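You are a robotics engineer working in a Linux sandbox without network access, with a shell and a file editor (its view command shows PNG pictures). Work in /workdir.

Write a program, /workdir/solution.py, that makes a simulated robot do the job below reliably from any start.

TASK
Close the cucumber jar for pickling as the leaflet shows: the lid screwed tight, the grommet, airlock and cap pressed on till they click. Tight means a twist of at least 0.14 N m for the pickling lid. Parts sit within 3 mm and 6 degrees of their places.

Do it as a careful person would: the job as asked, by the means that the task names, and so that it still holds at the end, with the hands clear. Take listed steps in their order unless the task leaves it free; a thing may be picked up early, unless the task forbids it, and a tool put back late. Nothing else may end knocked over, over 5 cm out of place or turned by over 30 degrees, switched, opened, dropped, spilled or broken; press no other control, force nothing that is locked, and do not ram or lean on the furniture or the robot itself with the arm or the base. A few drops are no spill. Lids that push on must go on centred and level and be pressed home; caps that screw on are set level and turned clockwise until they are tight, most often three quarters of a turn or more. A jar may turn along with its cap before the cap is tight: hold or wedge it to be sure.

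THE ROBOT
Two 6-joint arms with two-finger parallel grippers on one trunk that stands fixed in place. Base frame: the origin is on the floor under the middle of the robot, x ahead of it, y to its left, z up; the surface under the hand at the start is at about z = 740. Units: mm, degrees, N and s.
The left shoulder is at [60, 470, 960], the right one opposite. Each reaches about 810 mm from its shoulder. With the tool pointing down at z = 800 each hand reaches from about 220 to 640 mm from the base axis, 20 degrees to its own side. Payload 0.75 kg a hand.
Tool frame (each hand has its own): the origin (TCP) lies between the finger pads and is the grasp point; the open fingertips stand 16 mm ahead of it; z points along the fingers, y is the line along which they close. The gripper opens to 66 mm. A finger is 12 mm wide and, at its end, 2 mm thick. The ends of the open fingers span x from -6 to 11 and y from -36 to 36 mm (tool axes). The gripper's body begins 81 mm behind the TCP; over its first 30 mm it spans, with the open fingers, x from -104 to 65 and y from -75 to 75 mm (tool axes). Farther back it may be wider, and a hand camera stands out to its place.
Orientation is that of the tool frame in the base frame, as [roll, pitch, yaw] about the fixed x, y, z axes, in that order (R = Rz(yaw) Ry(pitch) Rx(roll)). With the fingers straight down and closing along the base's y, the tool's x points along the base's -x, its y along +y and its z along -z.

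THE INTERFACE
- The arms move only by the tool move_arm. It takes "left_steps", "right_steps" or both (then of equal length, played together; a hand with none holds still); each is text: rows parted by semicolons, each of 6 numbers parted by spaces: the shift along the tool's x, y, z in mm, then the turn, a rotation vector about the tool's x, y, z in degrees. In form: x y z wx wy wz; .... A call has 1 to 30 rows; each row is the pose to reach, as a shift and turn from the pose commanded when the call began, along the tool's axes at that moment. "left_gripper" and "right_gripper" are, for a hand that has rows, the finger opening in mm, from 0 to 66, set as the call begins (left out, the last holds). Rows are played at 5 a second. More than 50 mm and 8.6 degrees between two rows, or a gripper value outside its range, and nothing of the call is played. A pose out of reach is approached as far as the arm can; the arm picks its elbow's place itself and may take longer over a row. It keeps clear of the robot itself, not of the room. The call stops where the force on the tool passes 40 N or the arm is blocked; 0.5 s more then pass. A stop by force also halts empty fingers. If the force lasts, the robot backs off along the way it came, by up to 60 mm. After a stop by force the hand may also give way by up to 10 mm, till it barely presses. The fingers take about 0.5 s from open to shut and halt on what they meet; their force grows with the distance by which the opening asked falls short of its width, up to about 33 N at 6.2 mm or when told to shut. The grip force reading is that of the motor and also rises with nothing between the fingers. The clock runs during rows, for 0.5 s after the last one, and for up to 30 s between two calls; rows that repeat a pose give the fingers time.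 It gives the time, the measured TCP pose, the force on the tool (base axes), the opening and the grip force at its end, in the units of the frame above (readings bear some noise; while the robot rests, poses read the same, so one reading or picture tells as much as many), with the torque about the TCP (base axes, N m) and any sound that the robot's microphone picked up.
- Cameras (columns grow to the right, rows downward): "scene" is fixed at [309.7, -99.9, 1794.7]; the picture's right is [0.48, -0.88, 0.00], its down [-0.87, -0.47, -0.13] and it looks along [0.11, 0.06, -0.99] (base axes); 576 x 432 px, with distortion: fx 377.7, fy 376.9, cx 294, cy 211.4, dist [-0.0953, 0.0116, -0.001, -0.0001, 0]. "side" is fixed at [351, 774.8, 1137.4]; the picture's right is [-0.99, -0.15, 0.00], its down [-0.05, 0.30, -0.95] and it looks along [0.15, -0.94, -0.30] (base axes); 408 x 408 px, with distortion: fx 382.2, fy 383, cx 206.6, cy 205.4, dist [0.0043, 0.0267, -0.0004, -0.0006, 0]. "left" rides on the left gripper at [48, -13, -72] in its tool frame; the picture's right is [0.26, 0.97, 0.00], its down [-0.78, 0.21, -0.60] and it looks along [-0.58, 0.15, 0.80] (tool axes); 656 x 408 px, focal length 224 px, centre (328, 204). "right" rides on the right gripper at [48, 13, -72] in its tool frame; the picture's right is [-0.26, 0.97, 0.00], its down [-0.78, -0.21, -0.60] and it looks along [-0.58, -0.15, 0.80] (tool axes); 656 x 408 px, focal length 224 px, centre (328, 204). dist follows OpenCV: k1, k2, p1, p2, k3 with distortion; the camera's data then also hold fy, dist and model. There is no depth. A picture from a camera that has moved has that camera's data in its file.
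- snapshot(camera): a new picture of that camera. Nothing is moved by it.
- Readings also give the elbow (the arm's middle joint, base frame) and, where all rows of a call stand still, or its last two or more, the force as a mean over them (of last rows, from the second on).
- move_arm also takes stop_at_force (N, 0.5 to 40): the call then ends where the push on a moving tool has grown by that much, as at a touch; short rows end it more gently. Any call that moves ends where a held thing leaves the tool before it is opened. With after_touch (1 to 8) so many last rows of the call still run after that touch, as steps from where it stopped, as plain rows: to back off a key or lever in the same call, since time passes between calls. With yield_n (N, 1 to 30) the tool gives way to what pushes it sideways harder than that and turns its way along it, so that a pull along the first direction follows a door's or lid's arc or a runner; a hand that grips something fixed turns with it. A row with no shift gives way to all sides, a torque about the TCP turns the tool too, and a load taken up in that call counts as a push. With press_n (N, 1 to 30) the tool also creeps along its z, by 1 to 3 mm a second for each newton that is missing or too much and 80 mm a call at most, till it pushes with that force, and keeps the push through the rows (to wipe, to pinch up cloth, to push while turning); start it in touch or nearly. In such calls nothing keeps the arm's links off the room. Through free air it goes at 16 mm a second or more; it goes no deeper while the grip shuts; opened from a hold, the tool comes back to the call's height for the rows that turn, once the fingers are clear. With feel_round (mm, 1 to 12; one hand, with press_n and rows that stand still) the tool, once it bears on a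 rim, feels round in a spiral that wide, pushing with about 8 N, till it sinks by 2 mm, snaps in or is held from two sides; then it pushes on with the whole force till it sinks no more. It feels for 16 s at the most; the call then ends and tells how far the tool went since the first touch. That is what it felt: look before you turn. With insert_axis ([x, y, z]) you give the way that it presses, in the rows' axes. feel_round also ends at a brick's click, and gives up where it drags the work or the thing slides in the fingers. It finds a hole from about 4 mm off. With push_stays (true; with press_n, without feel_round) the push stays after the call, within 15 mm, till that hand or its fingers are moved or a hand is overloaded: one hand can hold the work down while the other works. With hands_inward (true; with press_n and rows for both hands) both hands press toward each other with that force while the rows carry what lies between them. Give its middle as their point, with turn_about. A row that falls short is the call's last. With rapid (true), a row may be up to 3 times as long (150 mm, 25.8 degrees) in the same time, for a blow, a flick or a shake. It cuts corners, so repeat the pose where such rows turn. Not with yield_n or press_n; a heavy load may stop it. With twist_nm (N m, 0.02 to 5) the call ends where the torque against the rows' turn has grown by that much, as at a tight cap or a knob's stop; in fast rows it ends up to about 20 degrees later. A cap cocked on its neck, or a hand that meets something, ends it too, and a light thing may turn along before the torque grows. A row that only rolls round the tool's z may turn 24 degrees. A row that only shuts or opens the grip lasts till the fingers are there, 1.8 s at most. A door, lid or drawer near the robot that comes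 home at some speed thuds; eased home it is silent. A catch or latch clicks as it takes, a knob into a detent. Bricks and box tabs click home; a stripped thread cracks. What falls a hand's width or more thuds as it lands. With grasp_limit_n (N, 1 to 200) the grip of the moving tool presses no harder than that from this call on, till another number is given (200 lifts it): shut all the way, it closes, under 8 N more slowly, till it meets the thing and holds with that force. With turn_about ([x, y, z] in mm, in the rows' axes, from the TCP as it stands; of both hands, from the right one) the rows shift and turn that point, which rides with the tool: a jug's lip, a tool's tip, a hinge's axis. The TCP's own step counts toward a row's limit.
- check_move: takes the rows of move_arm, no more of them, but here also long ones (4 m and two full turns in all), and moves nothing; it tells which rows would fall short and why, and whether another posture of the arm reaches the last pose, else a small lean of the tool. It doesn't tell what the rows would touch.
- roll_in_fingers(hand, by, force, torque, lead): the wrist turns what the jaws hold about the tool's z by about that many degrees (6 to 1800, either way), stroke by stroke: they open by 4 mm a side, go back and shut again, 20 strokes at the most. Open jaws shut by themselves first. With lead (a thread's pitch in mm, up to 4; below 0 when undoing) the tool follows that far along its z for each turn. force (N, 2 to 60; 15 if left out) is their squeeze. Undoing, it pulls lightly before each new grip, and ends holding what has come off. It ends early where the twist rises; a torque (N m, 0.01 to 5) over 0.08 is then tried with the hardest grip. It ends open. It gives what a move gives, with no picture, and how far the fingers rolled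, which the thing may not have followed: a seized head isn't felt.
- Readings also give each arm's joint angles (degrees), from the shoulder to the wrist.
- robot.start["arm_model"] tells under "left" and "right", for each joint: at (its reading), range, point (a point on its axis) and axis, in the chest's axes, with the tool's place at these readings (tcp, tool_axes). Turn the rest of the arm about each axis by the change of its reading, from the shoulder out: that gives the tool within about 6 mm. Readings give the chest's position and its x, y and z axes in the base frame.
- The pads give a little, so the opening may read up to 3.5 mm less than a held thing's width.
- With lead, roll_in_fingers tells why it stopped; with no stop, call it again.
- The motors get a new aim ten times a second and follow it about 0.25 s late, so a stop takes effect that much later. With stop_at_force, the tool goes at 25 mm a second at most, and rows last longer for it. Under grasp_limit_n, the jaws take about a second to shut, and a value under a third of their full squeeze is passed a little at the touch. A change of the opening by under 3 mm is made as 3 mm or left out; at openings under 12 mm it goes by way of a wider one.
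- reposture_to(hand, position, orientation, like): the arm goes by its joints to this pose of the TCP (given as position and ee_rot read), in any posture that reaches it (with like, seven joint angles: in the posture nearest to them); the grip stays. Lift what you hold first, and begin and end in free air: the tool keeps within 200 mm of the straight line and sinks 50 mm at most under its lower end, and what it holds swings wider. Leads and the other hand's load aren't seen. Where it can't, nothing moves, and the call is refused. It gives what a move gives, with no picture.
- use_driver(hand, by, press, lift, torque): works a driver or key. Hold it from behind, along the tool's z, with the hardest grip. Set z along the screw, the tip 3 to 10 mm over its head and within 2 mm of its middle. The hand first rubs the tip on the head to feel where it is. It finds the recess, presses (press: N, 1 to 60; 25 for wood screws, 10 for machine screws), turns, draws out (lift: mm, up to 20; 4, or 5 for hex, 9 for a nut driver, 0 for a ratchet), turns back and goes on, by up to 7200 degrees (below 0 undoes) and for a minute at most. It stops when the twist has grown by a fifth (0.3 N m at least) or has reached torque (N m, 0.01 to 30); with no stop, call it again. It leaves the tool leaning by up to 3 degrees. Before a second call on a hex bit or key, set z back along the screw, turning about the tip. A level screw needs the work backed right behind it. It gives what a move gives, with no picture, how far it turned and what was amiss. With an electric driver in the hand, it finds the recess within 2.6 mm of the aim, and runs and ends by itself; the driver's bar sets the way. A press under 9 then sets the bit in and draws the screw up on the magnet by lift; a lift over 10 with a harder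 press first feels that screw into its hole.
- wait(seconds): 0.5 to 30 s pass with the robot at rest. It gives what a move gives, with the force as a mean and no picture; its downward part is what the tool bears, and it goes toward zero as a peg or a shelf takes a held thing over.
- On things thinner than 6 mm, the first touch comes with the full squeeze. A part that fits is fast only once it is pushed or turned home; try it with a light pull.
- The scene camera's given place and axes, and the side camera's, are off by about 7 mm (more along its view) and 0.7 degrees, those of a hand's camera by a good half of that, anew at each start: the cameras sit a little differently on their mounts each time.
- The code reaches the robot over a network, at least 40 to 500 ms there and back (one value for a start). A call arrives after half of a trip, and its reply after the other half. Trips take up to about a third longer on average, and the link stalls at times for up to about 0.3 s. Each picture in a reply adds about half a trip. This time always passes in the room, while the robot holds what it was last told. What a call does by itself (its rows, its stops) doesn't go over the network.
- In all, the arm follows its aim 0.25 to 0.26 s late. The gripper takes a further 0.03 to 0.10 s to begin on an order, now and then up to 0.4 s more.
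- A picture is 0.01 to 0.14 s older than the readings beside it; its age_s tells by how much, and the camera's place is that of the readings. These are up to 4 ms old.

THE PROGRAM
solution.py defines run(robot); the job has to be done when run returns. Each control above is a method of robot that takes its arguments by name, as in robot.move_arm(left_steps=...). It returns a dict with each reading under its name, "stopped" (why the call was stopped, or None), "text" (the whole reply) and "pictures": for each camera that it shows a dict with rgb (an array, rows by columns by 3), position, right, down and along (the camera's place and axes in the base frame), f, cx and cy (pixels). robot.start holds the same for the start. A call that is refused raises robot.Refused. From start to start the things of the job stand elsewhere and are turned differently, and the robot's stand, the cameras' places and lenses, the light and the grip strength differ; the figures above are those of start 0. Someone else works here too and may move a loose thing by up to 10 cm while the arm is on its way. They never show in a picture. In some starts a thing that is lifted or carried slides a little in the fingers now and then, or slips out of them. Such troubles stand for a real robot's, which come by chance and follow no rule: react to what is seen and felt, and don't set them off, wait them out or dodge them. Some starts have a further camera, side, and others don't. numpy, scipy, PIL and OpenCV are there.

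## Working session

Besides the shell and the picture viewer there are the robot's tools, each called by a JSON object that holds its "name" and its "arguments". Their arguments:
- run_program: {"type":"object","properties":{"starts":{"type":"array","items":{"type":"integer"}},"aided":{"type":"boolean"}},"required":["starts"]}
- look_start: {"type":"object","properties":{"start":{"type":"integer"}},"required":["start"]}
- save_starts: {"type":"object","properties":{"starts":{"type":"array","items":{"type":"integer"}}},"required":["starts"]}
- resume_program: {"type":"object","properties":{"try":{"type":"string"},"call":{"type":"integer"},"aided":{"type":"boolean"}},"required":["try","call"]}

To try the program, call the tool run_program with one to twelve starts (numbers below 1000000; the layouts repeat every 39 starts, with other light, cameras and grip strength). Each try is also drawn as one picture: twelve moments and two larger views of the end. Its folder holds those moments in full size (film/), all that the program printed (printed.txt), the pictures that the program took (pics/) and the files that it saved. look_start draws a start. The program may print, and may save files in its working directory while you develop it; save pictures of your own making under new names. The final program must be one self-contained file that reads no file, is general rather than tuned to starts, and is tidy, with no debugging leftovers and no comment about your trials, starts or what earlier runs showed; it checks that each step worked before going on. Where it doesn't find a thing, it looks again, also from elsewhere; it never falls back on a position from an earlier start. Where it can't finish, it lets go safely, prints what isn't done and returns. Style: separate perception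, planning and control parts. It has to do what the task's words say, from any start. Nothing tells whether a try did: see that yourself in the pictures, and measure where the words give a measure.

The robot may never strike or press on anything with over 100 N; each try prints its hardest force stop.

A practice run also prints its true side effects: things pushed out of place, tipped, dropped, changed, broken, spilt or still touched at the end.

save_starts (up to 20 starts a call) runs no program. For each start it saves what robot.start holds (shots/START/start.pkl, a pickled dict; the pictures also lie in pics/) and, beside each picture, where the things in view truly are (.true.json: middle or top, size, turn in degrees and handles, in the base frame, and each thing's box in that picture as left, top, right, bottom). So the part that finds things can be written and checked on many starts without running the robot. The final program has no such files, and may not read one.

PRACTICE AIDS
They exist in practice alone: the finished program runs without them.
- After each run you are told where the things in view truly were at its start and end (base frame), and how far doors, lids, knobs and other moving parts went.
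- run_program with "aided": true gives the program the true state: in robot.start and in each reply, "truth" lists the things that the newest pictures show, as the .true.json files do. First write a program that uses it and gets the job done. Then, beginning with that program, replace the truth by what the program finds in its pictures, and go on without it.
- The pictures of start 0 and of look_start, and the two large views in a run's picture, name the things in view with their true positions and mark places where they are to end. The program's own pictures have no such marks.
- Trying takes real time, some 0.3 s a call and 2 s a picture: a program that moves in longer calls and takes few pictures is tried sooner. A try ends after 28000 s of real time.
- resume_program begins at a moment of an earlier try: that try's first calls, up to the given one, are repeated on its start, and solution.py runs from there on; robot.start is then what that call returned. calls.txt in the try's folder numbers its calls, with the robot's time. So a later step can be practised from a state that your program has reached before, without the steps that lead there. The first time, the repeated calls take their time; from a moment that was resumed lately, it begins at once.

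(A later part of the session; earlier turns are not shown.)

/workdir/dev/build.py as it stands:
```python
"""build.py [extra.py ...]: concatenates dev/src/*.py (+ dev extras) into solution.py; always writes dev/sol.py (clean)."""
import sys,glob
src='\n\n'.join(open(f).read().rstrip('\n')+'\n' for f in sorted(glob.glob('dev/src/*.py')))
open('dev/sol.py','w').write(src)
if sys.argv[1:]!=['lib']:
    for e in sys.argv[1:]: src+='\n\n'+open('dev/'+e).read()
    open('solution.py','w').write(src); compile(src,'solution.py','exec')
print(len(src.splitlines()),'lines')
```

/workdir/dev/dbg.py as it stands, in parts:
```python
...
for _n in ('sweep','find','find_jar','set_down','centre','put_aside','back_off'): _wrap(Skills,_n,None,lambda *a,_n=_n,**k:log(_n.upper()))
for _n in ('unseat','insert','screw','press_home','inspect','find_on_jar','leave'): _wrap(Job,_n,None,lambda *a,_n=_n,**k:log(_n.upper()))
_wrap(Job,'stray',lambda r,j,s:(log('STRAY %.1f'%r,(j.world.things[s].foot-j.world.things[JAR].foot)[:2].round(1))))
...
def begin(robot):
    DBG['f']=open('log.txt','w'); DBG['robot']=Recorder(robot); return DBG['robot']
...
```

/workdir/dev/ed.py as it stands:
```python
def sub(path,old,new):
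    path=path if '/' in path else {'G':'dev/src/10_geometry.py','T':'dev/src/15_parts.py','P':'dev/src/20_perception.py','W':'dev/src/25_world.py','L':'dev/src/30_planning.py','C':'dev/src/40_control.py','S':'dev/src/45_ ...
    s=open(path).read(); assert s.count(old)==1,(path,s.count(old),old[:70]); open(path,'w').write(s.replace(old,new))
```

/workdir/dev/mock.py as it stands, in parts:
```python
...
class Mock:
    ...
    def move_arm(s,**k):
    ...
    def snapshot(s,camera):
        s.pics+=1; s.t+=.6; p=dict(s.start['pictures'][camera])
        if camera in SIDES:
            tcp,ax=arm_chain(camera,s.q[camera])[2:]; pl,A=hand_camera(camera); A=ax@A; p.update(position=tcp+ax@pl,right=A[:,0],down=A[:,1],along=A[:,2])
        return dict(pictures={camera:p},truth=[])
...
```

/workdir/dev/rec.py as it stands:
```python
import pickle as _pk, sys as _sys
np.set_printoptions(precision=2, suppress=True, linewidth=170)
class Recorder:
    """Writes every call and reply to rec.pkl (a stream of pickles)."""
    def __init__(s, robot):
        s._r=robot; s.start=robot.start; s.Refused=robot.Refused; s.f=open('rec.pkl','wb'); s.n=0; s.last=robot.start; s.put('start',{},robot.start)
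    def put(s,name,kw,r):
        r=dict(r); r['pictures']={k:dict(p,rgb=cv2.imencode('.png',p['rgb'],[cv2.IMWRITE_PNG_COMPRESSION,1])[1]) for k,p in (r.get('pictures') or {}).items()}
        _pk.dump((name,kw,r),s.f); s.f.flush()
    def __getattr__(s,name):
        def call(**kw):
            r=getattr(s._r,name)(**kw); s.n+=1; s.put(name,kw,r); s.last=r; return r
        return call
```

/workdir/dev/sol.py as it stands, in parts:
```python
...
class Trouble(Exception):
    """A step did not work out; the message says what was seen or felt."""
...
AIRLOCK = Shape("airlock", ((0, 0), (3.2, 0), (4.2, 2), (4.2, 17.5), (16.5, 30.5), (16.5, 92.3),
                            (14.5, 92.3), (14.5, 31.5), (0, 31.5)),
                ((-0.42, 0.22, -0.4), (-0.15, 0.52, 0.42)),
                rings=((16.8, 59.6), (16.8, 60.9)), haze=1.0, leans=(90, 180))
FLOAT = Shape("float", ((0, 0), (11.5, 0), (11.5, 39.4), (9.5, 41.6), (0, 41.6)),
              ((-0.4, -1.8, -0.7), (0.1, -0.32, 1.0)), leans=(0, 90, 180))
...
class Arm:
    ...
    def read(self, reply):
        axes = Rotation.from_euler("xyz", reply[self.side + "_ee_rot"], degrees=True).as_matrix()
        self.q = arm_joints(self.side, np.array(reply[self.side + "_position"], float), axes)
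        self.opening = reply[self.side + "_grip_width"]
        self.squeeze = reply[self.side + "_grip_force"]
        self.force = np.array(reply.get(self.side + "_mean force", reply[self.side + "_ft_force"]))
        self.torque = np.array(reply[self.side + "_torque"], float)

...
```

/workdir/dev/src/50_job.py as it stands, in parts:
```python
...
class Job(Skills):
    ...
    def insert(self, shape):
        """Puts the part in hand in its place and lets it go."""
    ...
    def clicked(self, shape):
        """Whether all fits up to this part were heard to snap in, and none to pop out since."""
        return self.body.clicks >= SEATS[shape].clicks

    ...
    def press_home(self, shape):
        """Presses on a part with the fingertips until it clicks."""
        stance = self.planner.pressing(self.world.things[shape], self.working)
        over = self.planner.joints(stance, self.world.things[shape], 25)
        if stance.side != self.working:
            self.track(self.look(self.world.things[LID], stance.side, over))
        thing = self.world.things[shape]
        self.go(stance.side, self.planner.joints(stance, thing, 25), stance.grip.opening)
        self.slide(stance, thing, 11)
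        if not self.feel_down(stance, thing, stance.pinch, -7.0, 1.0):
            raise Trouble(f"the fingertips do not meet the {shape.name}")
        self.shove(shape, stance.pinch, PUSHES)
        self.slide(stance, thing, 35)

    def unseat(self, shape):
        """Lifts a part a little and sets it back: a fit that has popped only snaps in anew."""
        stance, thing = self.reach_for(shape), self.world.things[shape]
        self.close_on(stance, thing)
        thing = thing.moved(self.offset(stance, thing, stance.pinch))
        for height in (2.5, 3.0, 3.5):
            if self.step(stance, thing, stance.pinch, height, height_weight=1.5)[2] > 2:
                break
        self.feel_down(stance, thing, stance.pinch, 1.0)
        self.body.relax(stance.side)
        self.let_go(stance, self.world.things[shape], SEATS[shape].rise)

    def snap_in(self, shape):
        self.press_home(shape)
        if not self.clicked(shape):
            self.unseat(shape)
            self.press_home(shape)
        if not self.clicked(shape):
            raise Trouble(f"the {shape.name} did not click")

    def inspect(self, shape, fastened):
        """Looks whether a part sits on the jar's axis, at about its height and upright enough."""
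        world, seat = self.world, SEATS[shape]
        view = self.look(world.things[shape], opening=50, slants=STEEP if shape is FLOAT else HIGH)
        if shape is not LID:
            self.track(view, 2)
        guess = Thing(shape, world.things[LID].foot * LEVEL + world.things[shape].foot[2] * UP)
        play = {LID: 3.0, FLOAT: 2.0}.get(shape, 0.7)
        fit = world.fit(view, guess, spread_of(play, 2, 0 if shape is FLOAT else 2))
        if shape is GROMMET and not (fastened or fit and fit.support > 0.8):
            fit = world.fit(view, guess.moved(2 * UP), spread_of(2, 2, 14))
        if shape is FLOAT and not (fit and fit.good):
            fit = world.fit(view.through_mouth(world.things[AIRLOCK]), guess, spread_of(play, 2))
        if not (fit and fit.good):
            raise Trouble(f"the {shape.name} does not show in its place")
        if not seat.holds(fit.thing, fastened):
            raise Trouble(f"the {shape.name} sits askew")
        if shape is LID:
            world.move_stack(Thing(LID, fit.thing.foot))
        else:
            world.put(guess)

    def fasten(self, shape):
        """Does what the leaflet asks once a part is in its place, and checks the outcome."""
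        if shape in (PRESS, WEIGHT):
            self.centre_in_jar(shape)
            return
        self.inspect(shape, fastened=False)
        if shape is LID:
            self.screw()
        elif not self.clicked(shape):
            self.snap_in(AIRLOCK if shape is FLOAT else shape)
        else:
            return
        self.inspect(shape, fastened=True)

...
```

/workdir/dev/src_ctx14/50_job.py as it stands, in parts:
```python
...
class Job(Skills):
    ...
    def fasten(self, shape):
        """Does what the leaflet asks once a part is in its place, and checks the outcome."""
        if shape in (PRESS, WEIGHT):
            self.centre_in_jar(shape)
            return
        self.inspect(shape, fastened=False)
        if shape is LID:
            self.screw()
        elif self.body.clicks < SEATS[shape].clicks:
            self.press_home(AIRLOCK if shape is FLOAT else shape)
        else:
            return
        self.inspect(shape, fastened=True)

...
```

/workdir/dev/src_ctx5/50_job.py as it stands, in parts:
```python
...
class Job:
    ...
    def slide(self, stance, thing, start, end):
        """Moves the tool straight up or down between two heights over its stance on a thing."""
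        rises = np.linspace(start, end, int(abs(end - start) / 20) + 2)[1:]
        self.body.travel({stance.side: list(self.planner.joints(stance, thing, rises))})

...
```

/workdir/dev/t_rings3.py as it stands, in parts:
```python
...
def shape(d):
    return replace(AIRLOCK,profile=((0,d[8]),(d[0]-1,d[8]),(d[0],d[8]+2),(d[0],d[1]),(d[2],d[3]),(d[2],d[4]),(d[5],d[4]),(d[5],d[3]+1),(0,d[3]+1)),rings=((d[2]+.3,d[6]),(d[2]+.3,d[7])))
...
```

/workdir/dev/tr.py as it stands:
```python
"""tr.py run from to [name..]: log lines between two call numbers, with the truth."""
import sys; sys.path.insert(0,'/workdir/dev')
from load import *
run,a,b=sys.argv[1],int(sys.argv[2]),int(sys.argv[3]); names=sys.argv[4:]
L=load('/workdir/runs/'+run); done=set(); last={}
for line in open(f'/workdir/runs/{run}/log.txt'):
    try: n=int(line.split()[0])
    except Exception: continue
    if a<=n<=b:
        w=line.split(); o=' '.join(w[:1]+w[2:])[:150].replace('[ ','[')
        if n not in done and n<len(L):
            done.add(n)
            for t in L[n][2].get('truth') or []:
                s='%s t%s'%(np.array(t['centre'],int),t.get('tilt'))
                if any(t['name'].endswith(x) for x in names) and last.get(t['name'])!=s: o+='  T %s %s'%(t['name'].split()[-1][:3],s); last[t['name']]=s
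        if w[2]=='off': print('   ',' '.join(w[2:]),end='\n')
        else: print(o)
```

```bash
cd /workdir && python3 dev/tr.py 045_start74 0 120 lid grommet cap | grep -v "  off " | cut -c1-180 | head -90
```

```text
0 INSPECT  T lid [ 471 -116  909] t0  T gro [ 470 -116  928] t0  T cap [ 470 -116 1007] t0
1 mv r 2 p [472.9 -103.4 1067.5] F [-1.1 -1.2 0. ] tz -0.01 g 49.8 0.0
2 fit p2 lid 0.91/0.39/1.00 d [-0.3 -0.2 -0.6] 0.0 deg foot [462. -115.6 893.1]
2 fit p2 cap 1.00/1.00/1.00 d [0.1 0.3 -0.9] 0.2 deg foot [462.1 -115.4 999.6]
3 mv r 2 p [471.9 -104. 1045.5] F [5.2 5.9 1.8] tz -0.05 g 52.8 0.0
4 mv r 2 p [468.7 -107. 1030.9] F [5.8 4.7 1.6] tz -0.06 g 52.8 0.1
5 mv r 2 p [469.2 -106.7 1025.6] F [6.2 5.3 1.4] tz -0.05 g 52.8 0.0
6 mv r 4 p [468.2 -106.6 1025. ] F [4.2 3.9 0.9] tz -0.03 g 39.3 9.8  T gro [ 471 -116  928] t0  T cap [ 471 -116 1007] t0
7 mv r 2 p [467.6 -106.9 1025.1] F [1.3 0.9 -2.7] tz -0.06 g 39.3 10.3  T gro [ 470 -116  928] t0  T cap [ 470 -117 1007] t0
8 mv r 2 p [468.1 -106.7 1028. ] F [2.7 2.2 0.4] tz -0.04 g 39.3 10.2  T gro [ 471 -116  931] t1  T cap [ 470 -116 1010] t1
9 mv r 2 p [468.1 -106.8 1028.4] F [2. 1.8 -1.3] tz 0.0 g 39.3 10.1  T gro [ 471 -116  931] t0
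10 mv r 2 p [468.4 -105.7 1034.4] F [4.9 3.8 0.8] tz 0.03 g 39.3 8.9  T gro [ 472 -114  937] t2  T cap [ 471 -115 1016] t2
11 mv r 6 p [468.3 -105.7 1034.7] F [4.1 3.7 0.6] tz 0.0 g 39.3 9.6  T gro [ 472 -114  938] t2
12 mv r 2 p [467.1 -107. 1034.7] F [3. 3. 0.8] tz -0.03 g 39.3 9.9  T gro [ 470 -115  937] t1  T cap [ 469 -116 1016] t1
13 mv r 2 p [468.8 -107.3 1035.2] F [2.9 3.1 0.3] tz 0.02 g 39.3 9.1  T gro [ 473 -116  938] t1  T cap [ 471 -117 1017] t1
14 mv r 2 p [468.5 -107. 1035.2] F [3.2 3.3 0.5] tz -0.03 g 39.3 9.6  T gro [ 473 -115  938] t1
15 mv r 2 p [467.6 -105.9 1032.9] F [4.9 3.3 3.9] tz 0.0 g 39.3 9.7  T gro [ 471 -114  936] t1  T cap [ 470 -115 1014] t2
16 mv r 2 p [467.3 -106.1 1032.9] F [5.3 5.1 1.6] tz 0.03 g 39.3 9.6  T gro [ 471 -114  935] t2  T cap [ 470 -116 1014] t2
17 mv r 2 p [467.1 -106.6 1031.8] F [2.4 1.8 2.4] tz 0.01 g 39.3 9.2  T gro [ 471 -115  934] t1  T cap [ 470 -116 1013] t1
18 mv r 2 p [467.6 -107.1 1030.5] F [2.6 1.8 1.8] tz 0.04 g 39.3 9.4  T gro [ 471 -116  933] t1  T cap [ 470 -117 1012] t1
19 mv r 2 p [467.1 -107.3 1026.7] F [3.2 2.2 1.5] tz 0.02 g 39.3 9.3  T gro [ 471 -116  929] t1  T cap [ 470 -117 1008] t1
20 mv r 2 p [467.9 -106.8 1026.4] F [3.1 3.2 4.7] tz 0.04 g 39.3 8.9  T gro [ 471 -116  929] t0  T cap [ 471 -116 1008] t1
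21 mv r 2 p [468.5 -105.9 1026.2] F [4.1 3.7 6. ] tz 0.02 g 39.3 9.0  T cap [ 471 -116 1008] t0
22 mv r 2 p [467.9 -106.7 1026.1] F [0.8 0.9 6.3] tz 0.03 g 39.3 9.3
23 mv r 2 p [467.5 -107. 1026.1] F [2.4 3.2 8.2] tz -0.03 g 39.3 9.2  T gro [ 471 -117  929] t0  T cap [ 470 -117 1008] t1
24 mv r 3 p [467.3 -106.7 1026.3] F [0.8 0.7 -0.3] tz -0.02 g 39.3 9.1  T gro [ 471 -116  929] t1  T cap [ 470 -116 1008] t1
25 mv r 2 p [467.7 -106.3 1026.6] F [0.4 0.4 -0.1] tz -0.07 g 52.1 0.0  T gro [ 471 -116  929] t0  T cap [ 471 -116 1008] t0
26 mv r 3 p [467.7 -105.9 1055.1] F [-4.7 -5.7 -2.4] tz 0.0 g 52.1 0.0
26 PRESS_HOME
27 mv r 2 p [469.8 -103. 1064.7] F [-5.1 -5.1 -2.6] tz -0.02 g 40.3 0.1
28 mv r 2 p [469.8 -104.9 1045.3] F [1.1 0.5 0. ] tz -0.05 g 10.2 0.0
29 mv r 2 p [472.7 -102.3 1043.5] F [4.9 5.1 2. ] tz -0.02 g 6.9 0.0
30 mv r 2 p [470.9 -104.3 1040.4] F [0.1 0.6 -0.2] tz 0.01 g 6.9 0.0
31 mv r 2 p [471.6 -102.9 1036.6] F [4. 4.6 1.1] tz 0.01 g 6.9 0.0
32 mv r 2 p [471.7 -103.1 1035.1] F [5.7 4.5 5.2] tz 0.05 g 6.9 0.1
33 mv r 4 p [471.5 -103.2 1034.5] F [2.5 2.2 13.6] tz -0.02 g 6.9 0.1  T cap [ 471 -116 1007] t0
34 mv r 4 p [471.3 -103.9 1033.6] F [-3.3 -3. 13.5] tz -0.01 g 6.9 0.1  T gro [ 471 -116  928] t1  T cap [ 471 -117 1007] t1
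35 mv r 4 p [471.7 -103.3 1033. ] F [1. 1.6 19.3] tz -0.03 g 6.9 0.0  T gro [ 471 -116  928] t0  T cap [ 471 -116 1006] t0
36 mv r 4 p [471.6 -103.4 1032.9] F [0. -0.7 19.8] tz 0.01 g 6.9 0.1
37 mv r 4 p [471.9 -103.2 1032.9] F [0.6 0.7 25.5] tz -0.02 g 6.9 0.2
38 mv r 4 p [471.9 -103.3 1032.7] F [0.9 0.9 27.7] tz -0.03 g 6.9 0.1
39 mv r 4 p [471.9 -103.2 1032.7] F [3.5 2.3 32.9] tz 0.0 g 6.9 0.0
40 mv r 4 p [471.9 -103.3 1032.6] F [2.9 1.9 35. ] tz -0.05 g 6.9 0.1
41 mv r 4 p [471.9 -103.4 1032.5] F [1.8 1.5 36.3] tz -0.03 g 6.9 0.1
42 mv r 4 p [471.3 -103.3 1033.5] F [-3.1 -2.1 1.2] tz -0.02 g 6.9 0.1 {'stopped': 'stopped in row 4 (right hand): the force on the tool passed its l
43 mv r 3 p [471. -103.2 1033.7] F [-2.5 -2.3 -0.4] tz -0.03 g 6.9 0.2  T cap [ 471 -116 1007] t0
44 mv r 3 p [472.1 -103.4 1065.8] F [-5.5 -4.8 -2.9] tz 0.04 g 6.9 0.0
44 CLICKS 2
45 mv r 2 p [473.4 -103.9 1044.9] F [5.8 5.3 2. ] tz 0.08 g 6.9 0.2
46 mv r 2 p [469. -104.7 1040.9] F [-0.2 -0.4 -1.1] tz -0.03 g 6.9 0.0
47 mv r 2 p [472. -103.3 1041.8] F [2.4 1.7 -0.2] tz 0.0 g 6.9 0.1
48 mv r 2 p [472.1 -102.9 1038.4] F [5.8 5.2 2.6] tz -0.05 g 6.9 0.0
49 mv r 2 p [469.8 -104.1 1037.7] F [-1.3 -1.3 -1.7] tz -0.02 g 6.9 0.1
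50 mv r 2 p [471.7 -102.9 1038.3] F [2. 2.7 -0.3] tz -0.01 g 6.9 0.1
51 mv r 2 p [472.3 -103.1 1035.7] F [1.7 2.2 0.8] tz -0.04 g 6.9 0.1
52 mv r 2 p [470.2 -102.9 1035.4] F [3.3 2.6 0.5] tz 0.02 g 6.9 0.0
53 mv r 2 p [471.8 -103.8 1036.5] F [3.7 4.5 1.2] tz 0.0 g 6.9 0.1
54 mv r 2 p [471. -102.5 1037. ] F [5.8 4.9 1.9] tz 0.0 g 6.9 0.1
55 mv r 2 p [471.2 -104.6 1036.9] F [2.8 2.8 1.1] tz 0.04 g 6.9 0.1
56 mv r 2 p [472.4 -103.2 1034.3] F [5.3 4.6 2.1] tz -0.05 g 6.9 0.1
57 mv r 2 p [470.2 -102.7 1034. ] F [7.3 5. 4.3] tz -0.03 g 6.9 0.0  T gro [ 471 -116  928] t1  T cap [ 469 -116 1007] t1
58 mv r 2 p [470.9 -103.2 1033.9] F [2.8 3.1 6.3] tz 0.01 g 6.9 0.0  T gro [ 471 -116  928] t0  T cap [ 470 -116 1007] t0
58 PUSH 40
59 mv r 4 p [471.2 -103.1 1033.9] F [5.2 4.3 39.8] tz -0.05 g 6.9 0.4 {'stopped': 'stopped in row 4 (right hand): the force on the tool passed its l  T cap [ 471 -116 1006] t0
59 PUSH 55
60 mv r 4 p [471.3 -102.8 1033.9] F [-4.1 -2.6 -1.3] tz -0.03 g 6.9 0.5 {'stopped': 'stopped in row 5 (right hand): the force on the tool passed its   T cap [ 471 -116 1007] t0
60 PUSH 70
61 mv r 4 p [471.3 -103. 1033.9] F [-3.7 -3.9 -0.9] tz 0.03 g 6.9 0.7 {'stopped': 'stopped in row 4 (right hand): the force on the tool passed its li
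61 PUSH 0
62 mv r 4 p [471.8 -103.5 1034.1] F [-1. -0.9 0.3] tz -0.02 g 6.9 0.1
63 mv r 3 p [471.7 -103.6 1034.1] F [-4.1 -4. -1.3] tz 0.03 g 6.9 0.0  T cap [ 471 -117 1007] t0
64 mv r 3 p [473.6 -104.2 1066.2] F [-4.7 -5.6 -2.8] tz 0.03 g 6.9 0.1  T cap [ 471 -116 1007] t0
64 CLICKS 2
```

```bash
cd /workdir && python3 - <<'EOF'
import sys,re; sys.path.insert(0,'dev')
from ed import sub
s=open('dev/src/50_job.py').read()
a=s.index('    def unseat(self'); b=s.index('    def inspect(self')
s=s[:a]+s[b:]
s=s.replace("            self.snap_in(AIRLOCK if shape is FLOAT else shape)","            self.press_home(AIRLOCK if shape is FLOAT else shape)")
s=s.replace("""        self.slide(stance, thing, 35)

""","""        self.slide(stance, thing, 35)
        if not self.clicked(shape):
            raise Trouble(f"the {shape.name} did not click")

""")
open('dev/src/50_job.py','w').write(s)
d=open('dev/dbg.py').read().replace("('unseat','insert'","('insert'"); open('dev/dbg.py','w').write(d)
EOF
diff dev/src_ctx14/50_job.py dev/src/50_job.py | head -120; python3 dev/tr.py 040_start45 196 230 lid grommet | cut -c1-190; grep -n "GROMMET" dev/src/30_planning.py
```

```text
45c45
<     return twists[-1] > TIGHT + 0.18 or min(twists[-2:]) > TIGHT + 0.1
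---
>     return twists[-1] > TIGHT + 0.3 or min(twists[-2:]) > TIGHT + 0.1
157a158,173
>     def reach_for(self, shape):
>         """Brings the open fingers to a part that is in its place; gives their stance."""
>         thing, rise = self.world.things[shape], SEATS[shape].rise
>         stances = [stance.charged(3 * (stance.side != self.working))
>                    for stance in self.planner.stances(thing, rise)]
>         stance = stances[np.argmin(costs_of(stances))]
>         if not np.isfinite(stance.cost):
>             raise Trouble(f"neither hand gets to the {shape.name}")
>         over = self.planner.joints(stance, thing, rise)
>         if stance.side != self.working:
>             self.track(self.look(self.world.things[self.world.anchor], stance.side, over))
>         thing = self.world.things[shape]
>         self.go(stance.side, self.planner.joints(stance, thing, rise), stance.grip.opening)
>         self.slide(stance, thing, 7)
>         return stance
> 
163,168c179
<             thing, seat = self.world.things[shape], SEATS[shape]
<             stances = [stance.charged(3 * (stance.side != self.working))
<                        for stance in self.planner.stances(thing, seat.rise)]
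<             stance = stances[np.argmin(costs_of(stances))]
<             self.go(stance.side, self.planner.joints(stance, thing, seat.rise), stance.grip.opening)
<             self.slide(stance, thing, 7)
---
>             stance, thing = self.reach_for(shape), self.world.things[shape]
237a249,252
>     def clicked(self, shape):
>         """Whether all fits up to this part were heard to snap in, and none to pop out since."""
>         return self.body.clicks >= SEATS[shape].clicks
> 
242,244c257
<             if self.body.clicks >= SEATS[shape].clicks:
<                 break
<             if self.body.bear(self.working, [q] * 3, push, point):
---
>             if self.clicked(shape) or self.body.bear(self.working, [q] * 3, push, point):
261c274
<         if self.body.clicks < SEATS[shape].clicks:
---
>         if not self.clicked(shape):
274a288,289
>         if shape is FLOAT and not (fit and fit.good):
>             fit = world.fit(view.through_mouth(world.things[AIRLOCK]), guess, spread_of(play, 2))
292c307
<         elif self.body.clicks < SEATS[shape].clicks:
---
>         elif not self.clicked(shape):
196 mv r 2 p [423.7 -157.8 925.9] F [3.4 1.9 0.5] tz 0.02 g 54.5 0.1  T lid [ 424 -155  909] t0  T gro [ 438 -386  748] t0
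    off [-1.2 -0.3 -2.3]
197 mv r 2 p [424.1 -158.6 928.1] F [-1.2 -1.1 -1.6] tz 0.03 g 54.5 0.2
    off [-0.7 -1.2 -0. ]
198 mv r 4 p [424.4 -158.3 928.6] F [-2.2 -2.5 -0.6] tz -0.01 g 40.9 33.2
199 mv r 5 p [425.7 -158.9 927.2] F [-0.5 -1.4 16.1] tz 0.37 g 40.9 33.1  T lid [ 424 -156  909] t0
199 swung 10.0 0.37
200 mv r 5 p [425.9 -157.8 924.9] F [1.8 -0.3 16.7] tz 0.56 g 40.5 32.5
200 swung 20.0 0.56
201 mv r 3 p [425.8 -157.7 924.8] F [3. 1.6 2.7] tz 0.03 g 40.3 33.1
202 mv r 2 p [425.7 -157.6 924.9] F [0.4 0.7 -0. ] tz 0.03 g 55.3 0.1
203 mv r 3 p [424.1 -157.8 950.4] F [-0.1 -1.2 -1.4] tz -0.01 g 55.3 0.0
203 INSPECT
204 mv r 3 p [404. -159.1 977.9] F [4.5 3.4 0.7] tz -0.01 g 50.4 0.1
205 fit p205 lid 0.91/0.95/1.00 d [0.5 -0.4 0.2] 0.9 deg foot [430. -155.3 890.3]
205 CHECKPOINT grommet call 205
205 PICK grommet right tilt 0 head 10 cost 0.6 [443.7 -386.5 748.2]
206 mv r 15 p [447.9 -385. 826.5] F [1.1 1.3 2.3] tz 0.06 g 37.2 0.0
207 fit p207 grommet 0.96/1.00/1.00 d [-1. 0.2 0.1] 0.0 deg foot [442.6 -386.3 740.1]
207 fit p207 grommet 0.96/1.00/1.00 d [0. 0. 0.] 0.0 deg foot [442.6 -386.3 740.1]
208 mv r 3 p [441.2 -386.6 774.1] F [-0.3 -0.2 1.2] tz 0.03 g 37.2 0.1
209 fit p209 grommet 0.92/1.00/1.00 d [-0. 0.2 -0.3] 0.0 deg foot [442.6 -386.1 739.7]
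210 mv r 2 p [440.1 -387.5 767.2] F [-0.1 0.5 1.2] tz 0.03 g 37.2 0.0
    off [-0.5 -0.4 0. ]
211 mv r 9 p [438.6 -388.4 765.7] F [-0.1 0.2 0.9] tz -0.01 g 20.7 2.8  T gro [ 437 -387  749] t1
211 HELD [-2.4 0. -1.6] [0.01 -0. -1. ]
212 mv r 4 p [439.6 -387. 821.2] F [-0.4 0.5 -1.8] tz 0.01 g 20.7 3.6  T gro [ 438 -385  804] t1
213 INSERT  T gro [ 438 -385  805] t1
214 mv r 13 p [425.8 -111.3 1003.4] F [-5.4 -5.4 -2.7] tz 0.02 g 20.7 3.5  T gro [ 422 -107  987] t1
215 fit p215 lid 0.94/1.00/1.00 d [0.1 -0. 0.5] 0.0 deg foot [430.2 -155.3 890.8]
216 mv r 4 p [426.2 -157.8 970. ] F [5.4 4.7 0.1] tz -0.02 g 20.7 3.2  T gro [ 423 -154  953] t0
217 mv r 2 p [426. -161.1 956.8] F [2.3 1.8 -0.6] tz 0.01 g 23.8 4.2  T gro [ 423 -157  940] t1
218 fit p218 grommet 0.90/0.64/0.99 d [-0.5 -0.5 -1. ] 0.1 deg foot [428.9 -157.6 930. ]  T gro [ 423 -158  940] t1
218 SLID [0.7 -0.1 1. ] 0.1 deg
218 fit p218 lid 0.87/0.53/1.00 d [-0.3 -0.3 0.1] 0.0 deg foot [429.8 -155.7 890.9]
219 mv r 2 p [426.4 -160.1 957.1] F [2.4 1.4 0. ] tz -0.03 g 23.8 4.8  T gro [ 424 -157  940] t1
    off [-0.8 -0.6 9.7]
220 mv r 2 p [428.2 -157.9 957.1] F [4. 2.7 1.2] tz 0.0 g 23.8 4.3  T gro [ 426 -154  940] t2
    off [1.3 2. 9.7]
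221 mv r 2 p [427.1 -159.6 955.1] F [3.6 2.2 -0.2] tz -0.03 g 23.8 4.8  T gro [ 424 -156  938] t1
    off [0. 0.1 7.7]
222 mv r 2 p [427. -159.8 953.3] F [4.1 3.1 0.4] tz -0.01 g 23.8 4.9  T gro [ 424 -156  937] t1
    off [-0. -0.1 5.9]
223 mv r 2 p [427.7 -158.9 952.9] F [2.7 2.5 1.7] tz 0.01 g 23.8 4.7  T gro [ 425 -155  936] t2
    off [0.8 0.9 5.5]
224 mv r 2 p [426.7 -160.3 951. ] F [4.3 4.3 -0.3] tz -0.06 g 23.8 4.7  T gro [ 424 -157  934] t1
    off [-0.4 -0.6 3.6]
225 mv r 2 p [426.8 -160.2 948.2] F [4.4 4.5 0.3] tz -0.03 g 23.8 4.7  T gro [ 424 -156  932] t2
    off [-0.2 -0.4 0.8]
225 LOWERED True
225 LEAVE
226 mv r 2 p [426.6 -159.9 948.3] F [-0.6 -0.4 -0.5] tz -0.02 g 37.8 0.1 {'heard': 'thud'}  T gro [770 306 776] t90
227 mv r 3 p [427.9 -160.3 984.4] F [2.1 1.3 -1.1] tz 0.05 g 37.8 0.2  T gro [788 361 748] t180
227 INSPECT
228 mv r 2 p [427.9 -159.7 985.6] F [-0.4 -0.2 0.4] tz -0.01 g 49.8 0.0
229 fit p229 lid 0.96/0.86/1.00 d [0.1 -0.2 0.3] 0.0 deg foot [429.9 -155.9 891.2]
229 fit p229 grommet 0.24/1.00/0.11 d [0.1 1.3 2.8] 1.8 deg foot [430. -154.6 923.3] BAD
229 fit p229 grommet 0.43/1.00/0.12 d [-1.6 -0.7 2.1] 23.3 deg foot [428.3 -156.6 924.6] BAD
229 TROUBLE the grommet does not show in its place
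229 BACK_OFF
230 mv r 3 p [427.5 -160. 987. ] F [-4.1 -3.2 -1.2] tz 0.01 g 49.8 0.1
23:         GROMMET: [Grip(12.9, 13.5, 9.8, 4, 6)],
29:TOUCHES = {GROMMET: Grip(7.5, GROMMET.height), AIRLOCK: Grip(14.5, AIRLOCK.height),
```

```bash
cd /workdir && sed -n 224,228p runs/040_start45/calls.txt | cut -c1-260; cat > dev/x45.py <<'EOF'
def run(robot):
    r=begin(robot); r.n=0
    still="; ".join(["0 0 0 0 0 0"]*2)
    def mv(**k):
        x=r.move_arm(right_steps=still,**k); g=[t for t in r.snapshot(camera='scene').get('truth',[]) if t['name']=='grommet']
        print(k,x['right_grip_width'],x['right_grip_force'],x.get('heard'),[(t['centre'],t['tilt']) for t in g])
    mv(right_gripper=37.8); mv()
EOF
python3 dev/build.py rec.py dbg.py x45.py | tail -1; for f in runs/0{36,37,38,39,40}_*/log.txt; do awk -v f=$f '/PICK grommet/{p=1} p&&/HELD/{getline; a=$0; sub(/.* g /,"",a)} p&&/LOWERED/{b=prev; sub(/.* g /,"",b); print f, a, "|", b; p=0} /  mv /{prev=$0}' $f; done | sed 's/runs.//; s/.log.txt//' | column -c 200
```

```text
224 366.8 s move_arm
225 367.8 s move_arm
226 369.5 s move_arm
227 370.8 s move_arm
228 371.9 s move_arm
2487 linesbash: column: command not found
```

{"name": "resume_program", "arguments": {"try": "040_start45", "call": 225, "aided": true}}

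```text
start 45: the program ran to its end; ended at 371 s after 4 calls; force stops 0; side effects: none; picture: runs/046_start45/film.png
truly, at the start (base frame, mm): cucumber jar middle [423.0, -154.0, 822.0], turned -152.0 degrees; pickle press middle [280.0, 58.0, 759.0], turned -2.0 degrees; pickling weight middle [410.0, 199.0, 757.0], turned 46.0 degrees; airlock float middle [556.0, -112.0, 761.0], turned 36.0 degrees; pickling lid middle [414.0, 39.0, 758.0], turned -93.0 degrees; grommet middle [438.0, -386.0, 748.0], turned 124.0 degrees; airlock middle [282.0, -47.0, 757.0], turned 126.0 degrees; airlock cap middle [333.0, -468.0, 746.0], turned -95.0 degrees; airlock block middle [450.0, -300.0, 754.0], turned -90.0 degrees
truly, at the end (base frame, mm): cucumber jar middle [424.0, -156.0, 822.0], turned -153.0 degrees; pickle press middle [425.0, -155.0, 881.0], turned -28.0 degrees; pickling weight middle [424.0, -155.0, 883.0], turned 4.0 degrees; airlock float middle [556.0, -112.0, 761.0], turned 36.0 degrees; pickling lid middle [424.0, -156.0, 909.0], turned 163.0 degrees; grommet middle [424.0, -156.0, 929.0], turned 159.0 degrees; airlock middle [281.0, -45.0, 757.0], turned 129.0 degrees; airlock cap middle [333.0, -468.0, 746.0], turned -95.0 degrees; airlock block middle [450.0, -300.0, 754.0], turned -90.0 degrees; pickling leaflet middle [748.0, -83.0, 873.0], turned -86.0 degrees; pinwheel middle [300.0, 756.0, 755.0], turned 11.0 degrees; pinwheel middle [380.0, 756.0, 755.0], turned -100.0 degrees; pinwheel middle [460.0, 756.0, 755.0], turned 8.0 degrees
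{'right_gripper': 37.8} 37.8 0.1 None [([424.0, -156.0, 929.0], 0)]
{} 37.8 0.1 None [([424.0, -156.0, 929.0], 0)]
```

```bash
cd /workdir && for f in runs/0{36,37,38,39,40}_*/log.txt; do awk -v f=$f '/PICK grommet/{p=1} p&&/HELD/{getline; a=$0; sub(/.* g /,"",a)} p&&/TROUBLE/{t=$0; sub(/.*TROUBLE/,"",t); print f, a, "!!", t; p=0} p&&/LOWERED/{b=prev; sub(/.* g /,"",b); print f, a, "|", b; p=0} /  mv /{prev=$0}' $f; done | sed 's/runs.//; s/.log.txt//' | cut -c1-90 | paste - - 
```

```text
036_start1016 18.0 8.6   | 23.7 4.7  	036_start1071 23.1 1.9   | 25.5 4.0  
036_start44 23.0 2.0   | 25.5 5.1  	036_start47 22.7 1.8   !!  the arm did not get there: stopped in row 8 (right hand): the h
036_start47 21.0 3.9   | 24.1 3.9  	036_start48 22.8 1.4   | 25.0 4.1  
036_start49 23.2 2.1   | 25.6 5.5  	036_start50 23.3 1.6   | 25.7 3.2  
036_start51 23.1 2.5   | 25.6 4.2  	037_start52 23.2 1.4   | 25.5 4.8  
037_start53 23.0 1.8   | 25.2 4.3  	037_start54 22.7 2.0   | 24.0 5.1  
037_start55 22.4 2.1   | 25.2 4.6  	037_start56 23.0 2.3   | 25.5 3.8  
037_start57 22.8 2.6   | 25.5 5.4  	037_start58 23.8 1.1   | 25.7 4.5  
037_start59 23.2 2.5   !!  the arm did not get there: stopped in row 4 (right hand): the h	038_start60 23.2 1.7   | 24.5 1.9  
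038_start61 22.6 1.2   !!  the arm did not get there: stopped in row 6 (right hand): the h	038_start61 21.1 2.3   | 23.9 4.1  
038_start62 21.4 2.3   | 24.3 3.6  	038_start63 22.4 1.6   | 24.5 3.5  
038_start64 23.6 1.4   !!  the arm did not get there: stopped in row 8 (right hand): the h	038_start64 23.6 1.4   !!  the fingers do not get round the grommet
038_start64 22.2 2.1   | 23.8 4.6  	038_start65 22.4 1.9   | 24.8 5.2  
038_start66 23.1 1.9   | 25.5 4.3  	038_start67 22.8 2.5   | 24.7 2.4  
039_start47 21.0 3.6   | 23.8 3.5  	039_start59 21.2 4.3   | 24.8 5.4  
039_start61  !!  the grommet is not between the fingers	039_start61 21.1 3.5   | 25.4 5.8  
039_start64 20.7 3.9   !!  the grommet is held in a way that does not reach the jar	039_start64 21.0 3.6   | 23.9 3.6  
039_start69 20.2 3.6   | 23.8 5.6  	039_start70 20.8 3.9   | 23.8 3.9  
039_start71 20.8 3.2   | 23.8 7.1  	039_start72 21.0 3.8   | 25.5 6.6  
040_start39 19.8 4.2   | 23.6 6.9  	040_start45 20.7 3.6   | 23.8 4.7  
040_start45 20.7 3.6   !!  the grommet is not where it was	040_start45 20.7 3.6   !!  the grommet is not where it was
040_start45 20.7 3.6   !!  the grommet is not where it was	040_start45 20.7 3.6   !!  the grommet is not where it was
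040_start73 21.0 4.2   | 24.0 4.5  	040_start74 21.1 3.5   | 25.1 7.1  
040_start75 22.0 3.5   | 25.2 4.3  	040_start76 23.0 2.5   | 25.4 4.9  
040_start77 20.9 3.8   | 23.9 2.7  	040_start78 20.2 3.3   | 23.8 6.0  
```

```bash
cd /workdir && grep -h "has slipped" runs/0{2[5-9],3[0-9],40}_*/log.txt | awk '{print $5}' | sort | uniq -c; grep -l "grommet has slipped" runs/0*/log.txt; sed -n 1,60p dev/src/30_planning.py
```

```text
      9 airlock
      2 cap
      2 float
     11 grommet
      9 lid
      8 press
     14 weight
runs/021_start15/log.txt
runs/025_start17/log.txt
runs/027_start22/log.txt
runs/028_start24/log.txt
runs/028_start26/log.txt
runs/028_start29/log.txt
runs/028_start30/log.txt
runs/028_start31/log.txt
runs/036_start47/log.txt
runs/037_start59/log.txt
runs/038_start61/log.txt
runs/038_start64/log.txt
# =============================================================================================
# Planning: grasps, clearances and routes
# =============================================================================================

@dataclass(frozen=True)
class Grip:
    """Where a part is taken: the radius and middle height of that zone, and how hard."""
    radius: float
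    height: float
    floor: float = 0.0         # the fingertips stay above this height of the part
    force: float = 0.0
    margin: float = 0.0        # gap between each open finger and the part

    @property
    def opening(self):
        return 2 * (self.radius + self.margin)


# The usual grip of each part comes first; further ones are for tight places.
GRIPS = {PRESS: [Grip(6.7, 28, 17, 25, 6)],
         WEIGHT: [Grip(14.7, 26, 16, 30, 4)],
         LID: [Grip(20.5, 28, 20, 60, 7)],
         GROMMET: [Grip(12.9, 13.5, 9.8, 4, 6)],
         AIRLOCK: [Grip(16.5, 70, 50, 30, 8), Grip(16.5, 70, 50, 30, 3.5),
                   Grip(16.5, 82, 62, 30, 3.5), Grip(16.5, 52, 36, 30, 3.5)],
         FLOAT: [Grip(11.5, 35, 30, 10, 4)],
         CAP: [Grip(20.0, 8, 3, 10, 6)]}
# Where the fingertips bear on the parts that are pressed home.
TOUCHES = {GROMMET: Grip(7.5, GROMMET.height), AIRLOCK: Grip(14.5, AIRLOCK.height),
           CAP: Grip(3.0, CAP.height)}
FINGERTIP_X, FINGERTIP_Z = 2.5, 18.0
WIDE_OPEN = 66.0
HOVER = 55.0
CLEARANCE = 6.0
RELAY_COST = 4.0
TILTS = np.r_[np.arange(0.0, 49, 6), np.arange(54.0, 127, 9), np.arange(132.0, 181, 6)]
TILTS = np.r_[-TILTS[-2:0:-1], TILTS]
DOWNWARD_TILTS = TILTS[np.abs(TILTS) < 50]
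# Looks, by their angle from the vertical.
STEEP, HIGH, ASLANT, OBLIQUE = (0, 3), (0, 35), (25, 35), (40, 55)
HEADING_STEP = 5.0
HEADINGS = np.arange(0.0, 360, HEADING_STEP)

# Balls (x, y, z, radius) that cover a finger, y outward from its pad, and the rest of the hand.
FINGER_BALLS = np.array([[0, 1.5, 16, 2], [6, 1.5, 16, 2], [-3, 3.5, 4, 4], [8, 3.5, 4, 4],
                         [-6, 6.5, -9, 6.5], [8, 6.5, -9, 6.5], [-8, 12, -25, 11],
                         [10, 12, -25, 11], [0, 18, -45, 22], [0, 22, -68, 24]])
HAND_BALLS = np.array([[0, -53, -99, 29], [0, -18, -100, 27], [0, 18, -100, 27],
                       [0, 53, -99, 29], [0, 0, -130, 36], [0, 0, -158, 46], [0, 0, -197, 38],
                       [54, 0, -82, 28], [40, 0, -115, 25], [-48, 0, -128, 30],
                       [-76, 0, -130, 34], [-88, -12, -121, 25], [-88, 12, -121, 25]])
# Balls round the forearm's two links: how far behind the wrist, how far to the side, radius.
FORELINK_BALLS = np.array([[25, 0, 33], [52, 0, 32], [85, 0, 32], [60, 20, 29], [80, 20, 29],
                           [98, 20, 29]])
HINDLINK_BALLS = np.array([[120, 0, 33], [150, -12, 29], [150, 12, 29], [180, -18, 29],
                           [180, 18, 29], [215, -26, 29], [215, 26, 29]])
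STAND_FRONT, STAND_TOP, ARM_BASE_RADIUS, ARM_BASE_TOP = 178.0, 838.0, 75.0, 1010.0
FIELD_MARGIN = 80
```

```bash
cd /workdir && for f in runs/0{2[7-9],30,3[6-9],40}_*/log.txt; do s=$(grep -h "has slipped\|no longer in the\|SLID" $f | awk '/slipped|longer/{printf "%s ",$5} /SLID/{n++} END{printf "slid%d",n}'); case "$s" in *" "*) echo "$(echo $f | sed 's/runs.//; s/.log.txt//') $s";; esac; done | paste - - ; python3 dev/tr.py 037_start59 0 900 grommet | grep -B8 -A3 "left the\|did not get there" | cut -c1-170 | head -40
```

```text
027_start15 airlock slid2	027_start21 lid slid3
027_start22 grommet slid3	028_start23 press weight slid0
028_start24 press weight lid grommet airlock float cap slid2	028_start26 press weight lid grommet airlock float cap slid33
028_start27 press weight lid slid0	028_start28 press weight lid slid0
028_start29 press weight lid grommet slid1	028_start30 press weight lid grommet airlock slid1
028_start31 press weight lid grommet airlock slid1	030_start40 airlock airlock slid3
030_start42 lid slid4	036_start47 grommet slid1
036_start49 weight slid3	037_start58 weight slid4
037_start59 grommet slid1	038_start61 grommet slid4
038_start64 grommet slid4	039_start47 airlock slid2
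039_start61 weight slid2	039_start70 press press slid2
040_start74 weight airlock slid4	040_start77 airlock slid3
201 mv r 3 p [261.7 -306.8 767. ] F [0.8 1.1 1.4] tz 0.02 g 38.2 0.1
    off [-0.6 0.3 -0.2]
202 mv r 9 p [260.9 -308.3 766.3] F [-0. -0.5 2.3] tz 0.01 g 23.2 2.1  T gro [ 261 -312  748] t0
202 HELD [-1.7 -0. -0.9] [-0.01 0. -1. ]
203 mv r 4 p [263. -307.9 822.3] F [0.8 0.1 -2.8] tz -0.03 g 23.2 2.5  T gro [ 262 -311  805] t1
204 INSERT
205 mv r 11 p [445. -84.4 1000.4] F [-3.9 -4.1 -0.8] tz 0.01 g 23.2 2.4  T gro [448 -86 982] t13
206 fit p206 lid 0.82/0.97/1.00 d [0. 0.4 0.1] 0.0 deg foot [445.9 -92. 890.8]
207 mv r 4 p [446.8 -85. 977.5] F [0.3 0.3 0.8] tz -0.07 g 15.0 0.1 {'stopped': 'stopped in row 4 (right hand): the held thing left the tool; the comm  T gro [447 -92 929
207 TROUBLE the arm did not get there: stopped in row 4 (right hand): the held thing left the tool; the commanded pose is now the measured one
207 BACK_OFF
208 mv r 3 p [447.1 -84.8 977.5] F [2.3 2.7 1. ] tz -0.01 g 0.2 0.0 {'stopped': 'stopped in row 1 (right hand): the held thing left the tool; the comm
209 mv r 3 p [447. -84.6 1035.5] F [-2.3 -1.8 -0.7] tz -0.02 g 0.2 0.2
209 TROUBLE the grommet has slipped out of the fingers
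209 FIND_JAR
```

```bash
cd /workdir && cat > dev/x45.py <<'EOF'
def run(robot):
    r=begin(robot); r.n=0
    def mv(n=2,**k):
        x=r.move_arm(right_steps="; ".join(["0 0 0 0 0 0"]*n),**k); g=[t for t in r.snapshot(camera='scene').get('truth',[]) if t['name']=='grommet']
        print(k,x['right_grip_width'],x['right_grip_force'],x.get('heard'),[(t['centre'],t['tilt'],t['size']) for t in g])
    mv(); mv(4,right_gripper=0,grasp_limit_n=1); mv(); mv(right_gripper=37.8); mv()
EOF
python3 dev/build.py rec.py dbg.py x45.py | tail -1
```

```text
2486 lines
```

{"name": "resume_program", "arguments": {"try": "040_start45", "call": 225, "aided": true}}

```text
start 45: the program ran to its end; ended at 375 s after 10 calls; force stops 0; side effects: none; picture: runs/047_start45/film.png
truly, at the start (base frame, mm): cucumber jar middle [423.0, -154.0, 822.0], turned -152.0 degrees; pickle press middle [280.0, 58.0, 759.0], turned -2.0 degrees; pickling weight middle [410.0, 199.0, 757.0], turned 46.0 degrees; airlock float middle [556.0, -112.0, 761.0], turned 36.0 degrees; pickling lid middle [414.0, 39.0, 758.0], turned -93.0 degrees; grommet middle [438.0, -386.0, 748.0], turned 124.0 degrees; airlock middle [282.0, -47.0, 757.0], turned 126.0 degrees; airlock cap middle [333.0, -468.0, 746.0], turned -95.0 degrees; airlock block middle [450.0, -300.0, 754.0], turned -90.0 degrees
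truly, at the end (base frame, mm): cucumber jar middle [424.0, -156.0, 822.0], turned -153.0 degrees; pickle press middle [425.0, -155.0, 881.0], turned -28.0 degrees; pickling weight middle [424.0, -155.0, 883.0], turned 4.0 degrees; airlock float middle [556.0, -112.0, 761.0], turned 36.0 degrees; pickling lid middle [424.0, -156.0, 909.0], turned 163.0 degrees; grommet middle [425.0, -156.0, 929.0], turned 148.0 degrees; airlock middle [281.0, -45.0, 757.0], turned 129.0 degrees; airlock cap middle [333.0, -468.0, 746.0], turned -95.0 degrees; airlock block middle [450.0, -300.0, 754.0], turned -90.0 degrees; pickling leaflet middle [748.0, -83.0, 873.0], turned -86.0 degrees; pinwheel middle [300.0, 756.0, 755.0], turned 11.0 degrees; pinwheel middle [380.0, 756.0, 755.0], turned -100.0 degrees; pinwheel middle [460.0, 756.0, 755.0], turned 8.0 degrees
{} 23.8 4.3 None [([424.0, -156.0, 932.0], 2, [26.0, 26.0, 17.0])]
{'right_gripper': 0, 'grasp_limit_n': 1} 23.8 3.7 None [([424.0, -156.0, 931.0], 2, [26.0, 26.0, 17.0])]
{} 23.9 3.3 None [([424.0, -156.0, 931.0], 3, [26.0, 26.0, 17.0])]
{'right_gripper': 37.8} 37.8 0.1 None [([425.0, -156.0, 929.0], 0, [26.0, 26.0, 17.0])]
{} 37.8 0.0 None [([425.0, -156.0, 929.0], 0, [26.0, 26.0, 17.0])]
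```

```bash
cd /workdir && sed -i 's/GROMMET: \[Grip(12.9, 13.5, 9.8, 4, 6)\]/GROMMET: [Grip(12.9, 13.5, 9.8, 3, 6)]/' dev/src/30_planning.py && python3 dev/build.py rec.py dbg.py | tail -1
cat dev/t_end.py | head -40
```

```text
2478 lines
"""t_end.py run..: true end positions relative to the jar (aided runs)."""
import sys; sys.path.insert(0,'/workdir/dev')
from load import *
for run in sys.argv[1:]:
    L=load('/workdir/runs/'+run); T={}
    for x in L:
        for t in x[2].get('truth') or []: T[t['name']]=t
    j=np.array(T['cucumber jar']['centre'])
    print(run,'jar',j[:2],*['%s (%.0f,%.0f) %.0f t%s |'%(k.split()[-1][:5],*(np.array(t['centre'])-j)[:2],t['centre'][2],t.get('tilt')) for k,t in T.items() if k.split()[-1] in('press','weight','lid','grommet','airlock','float','cap')])
```

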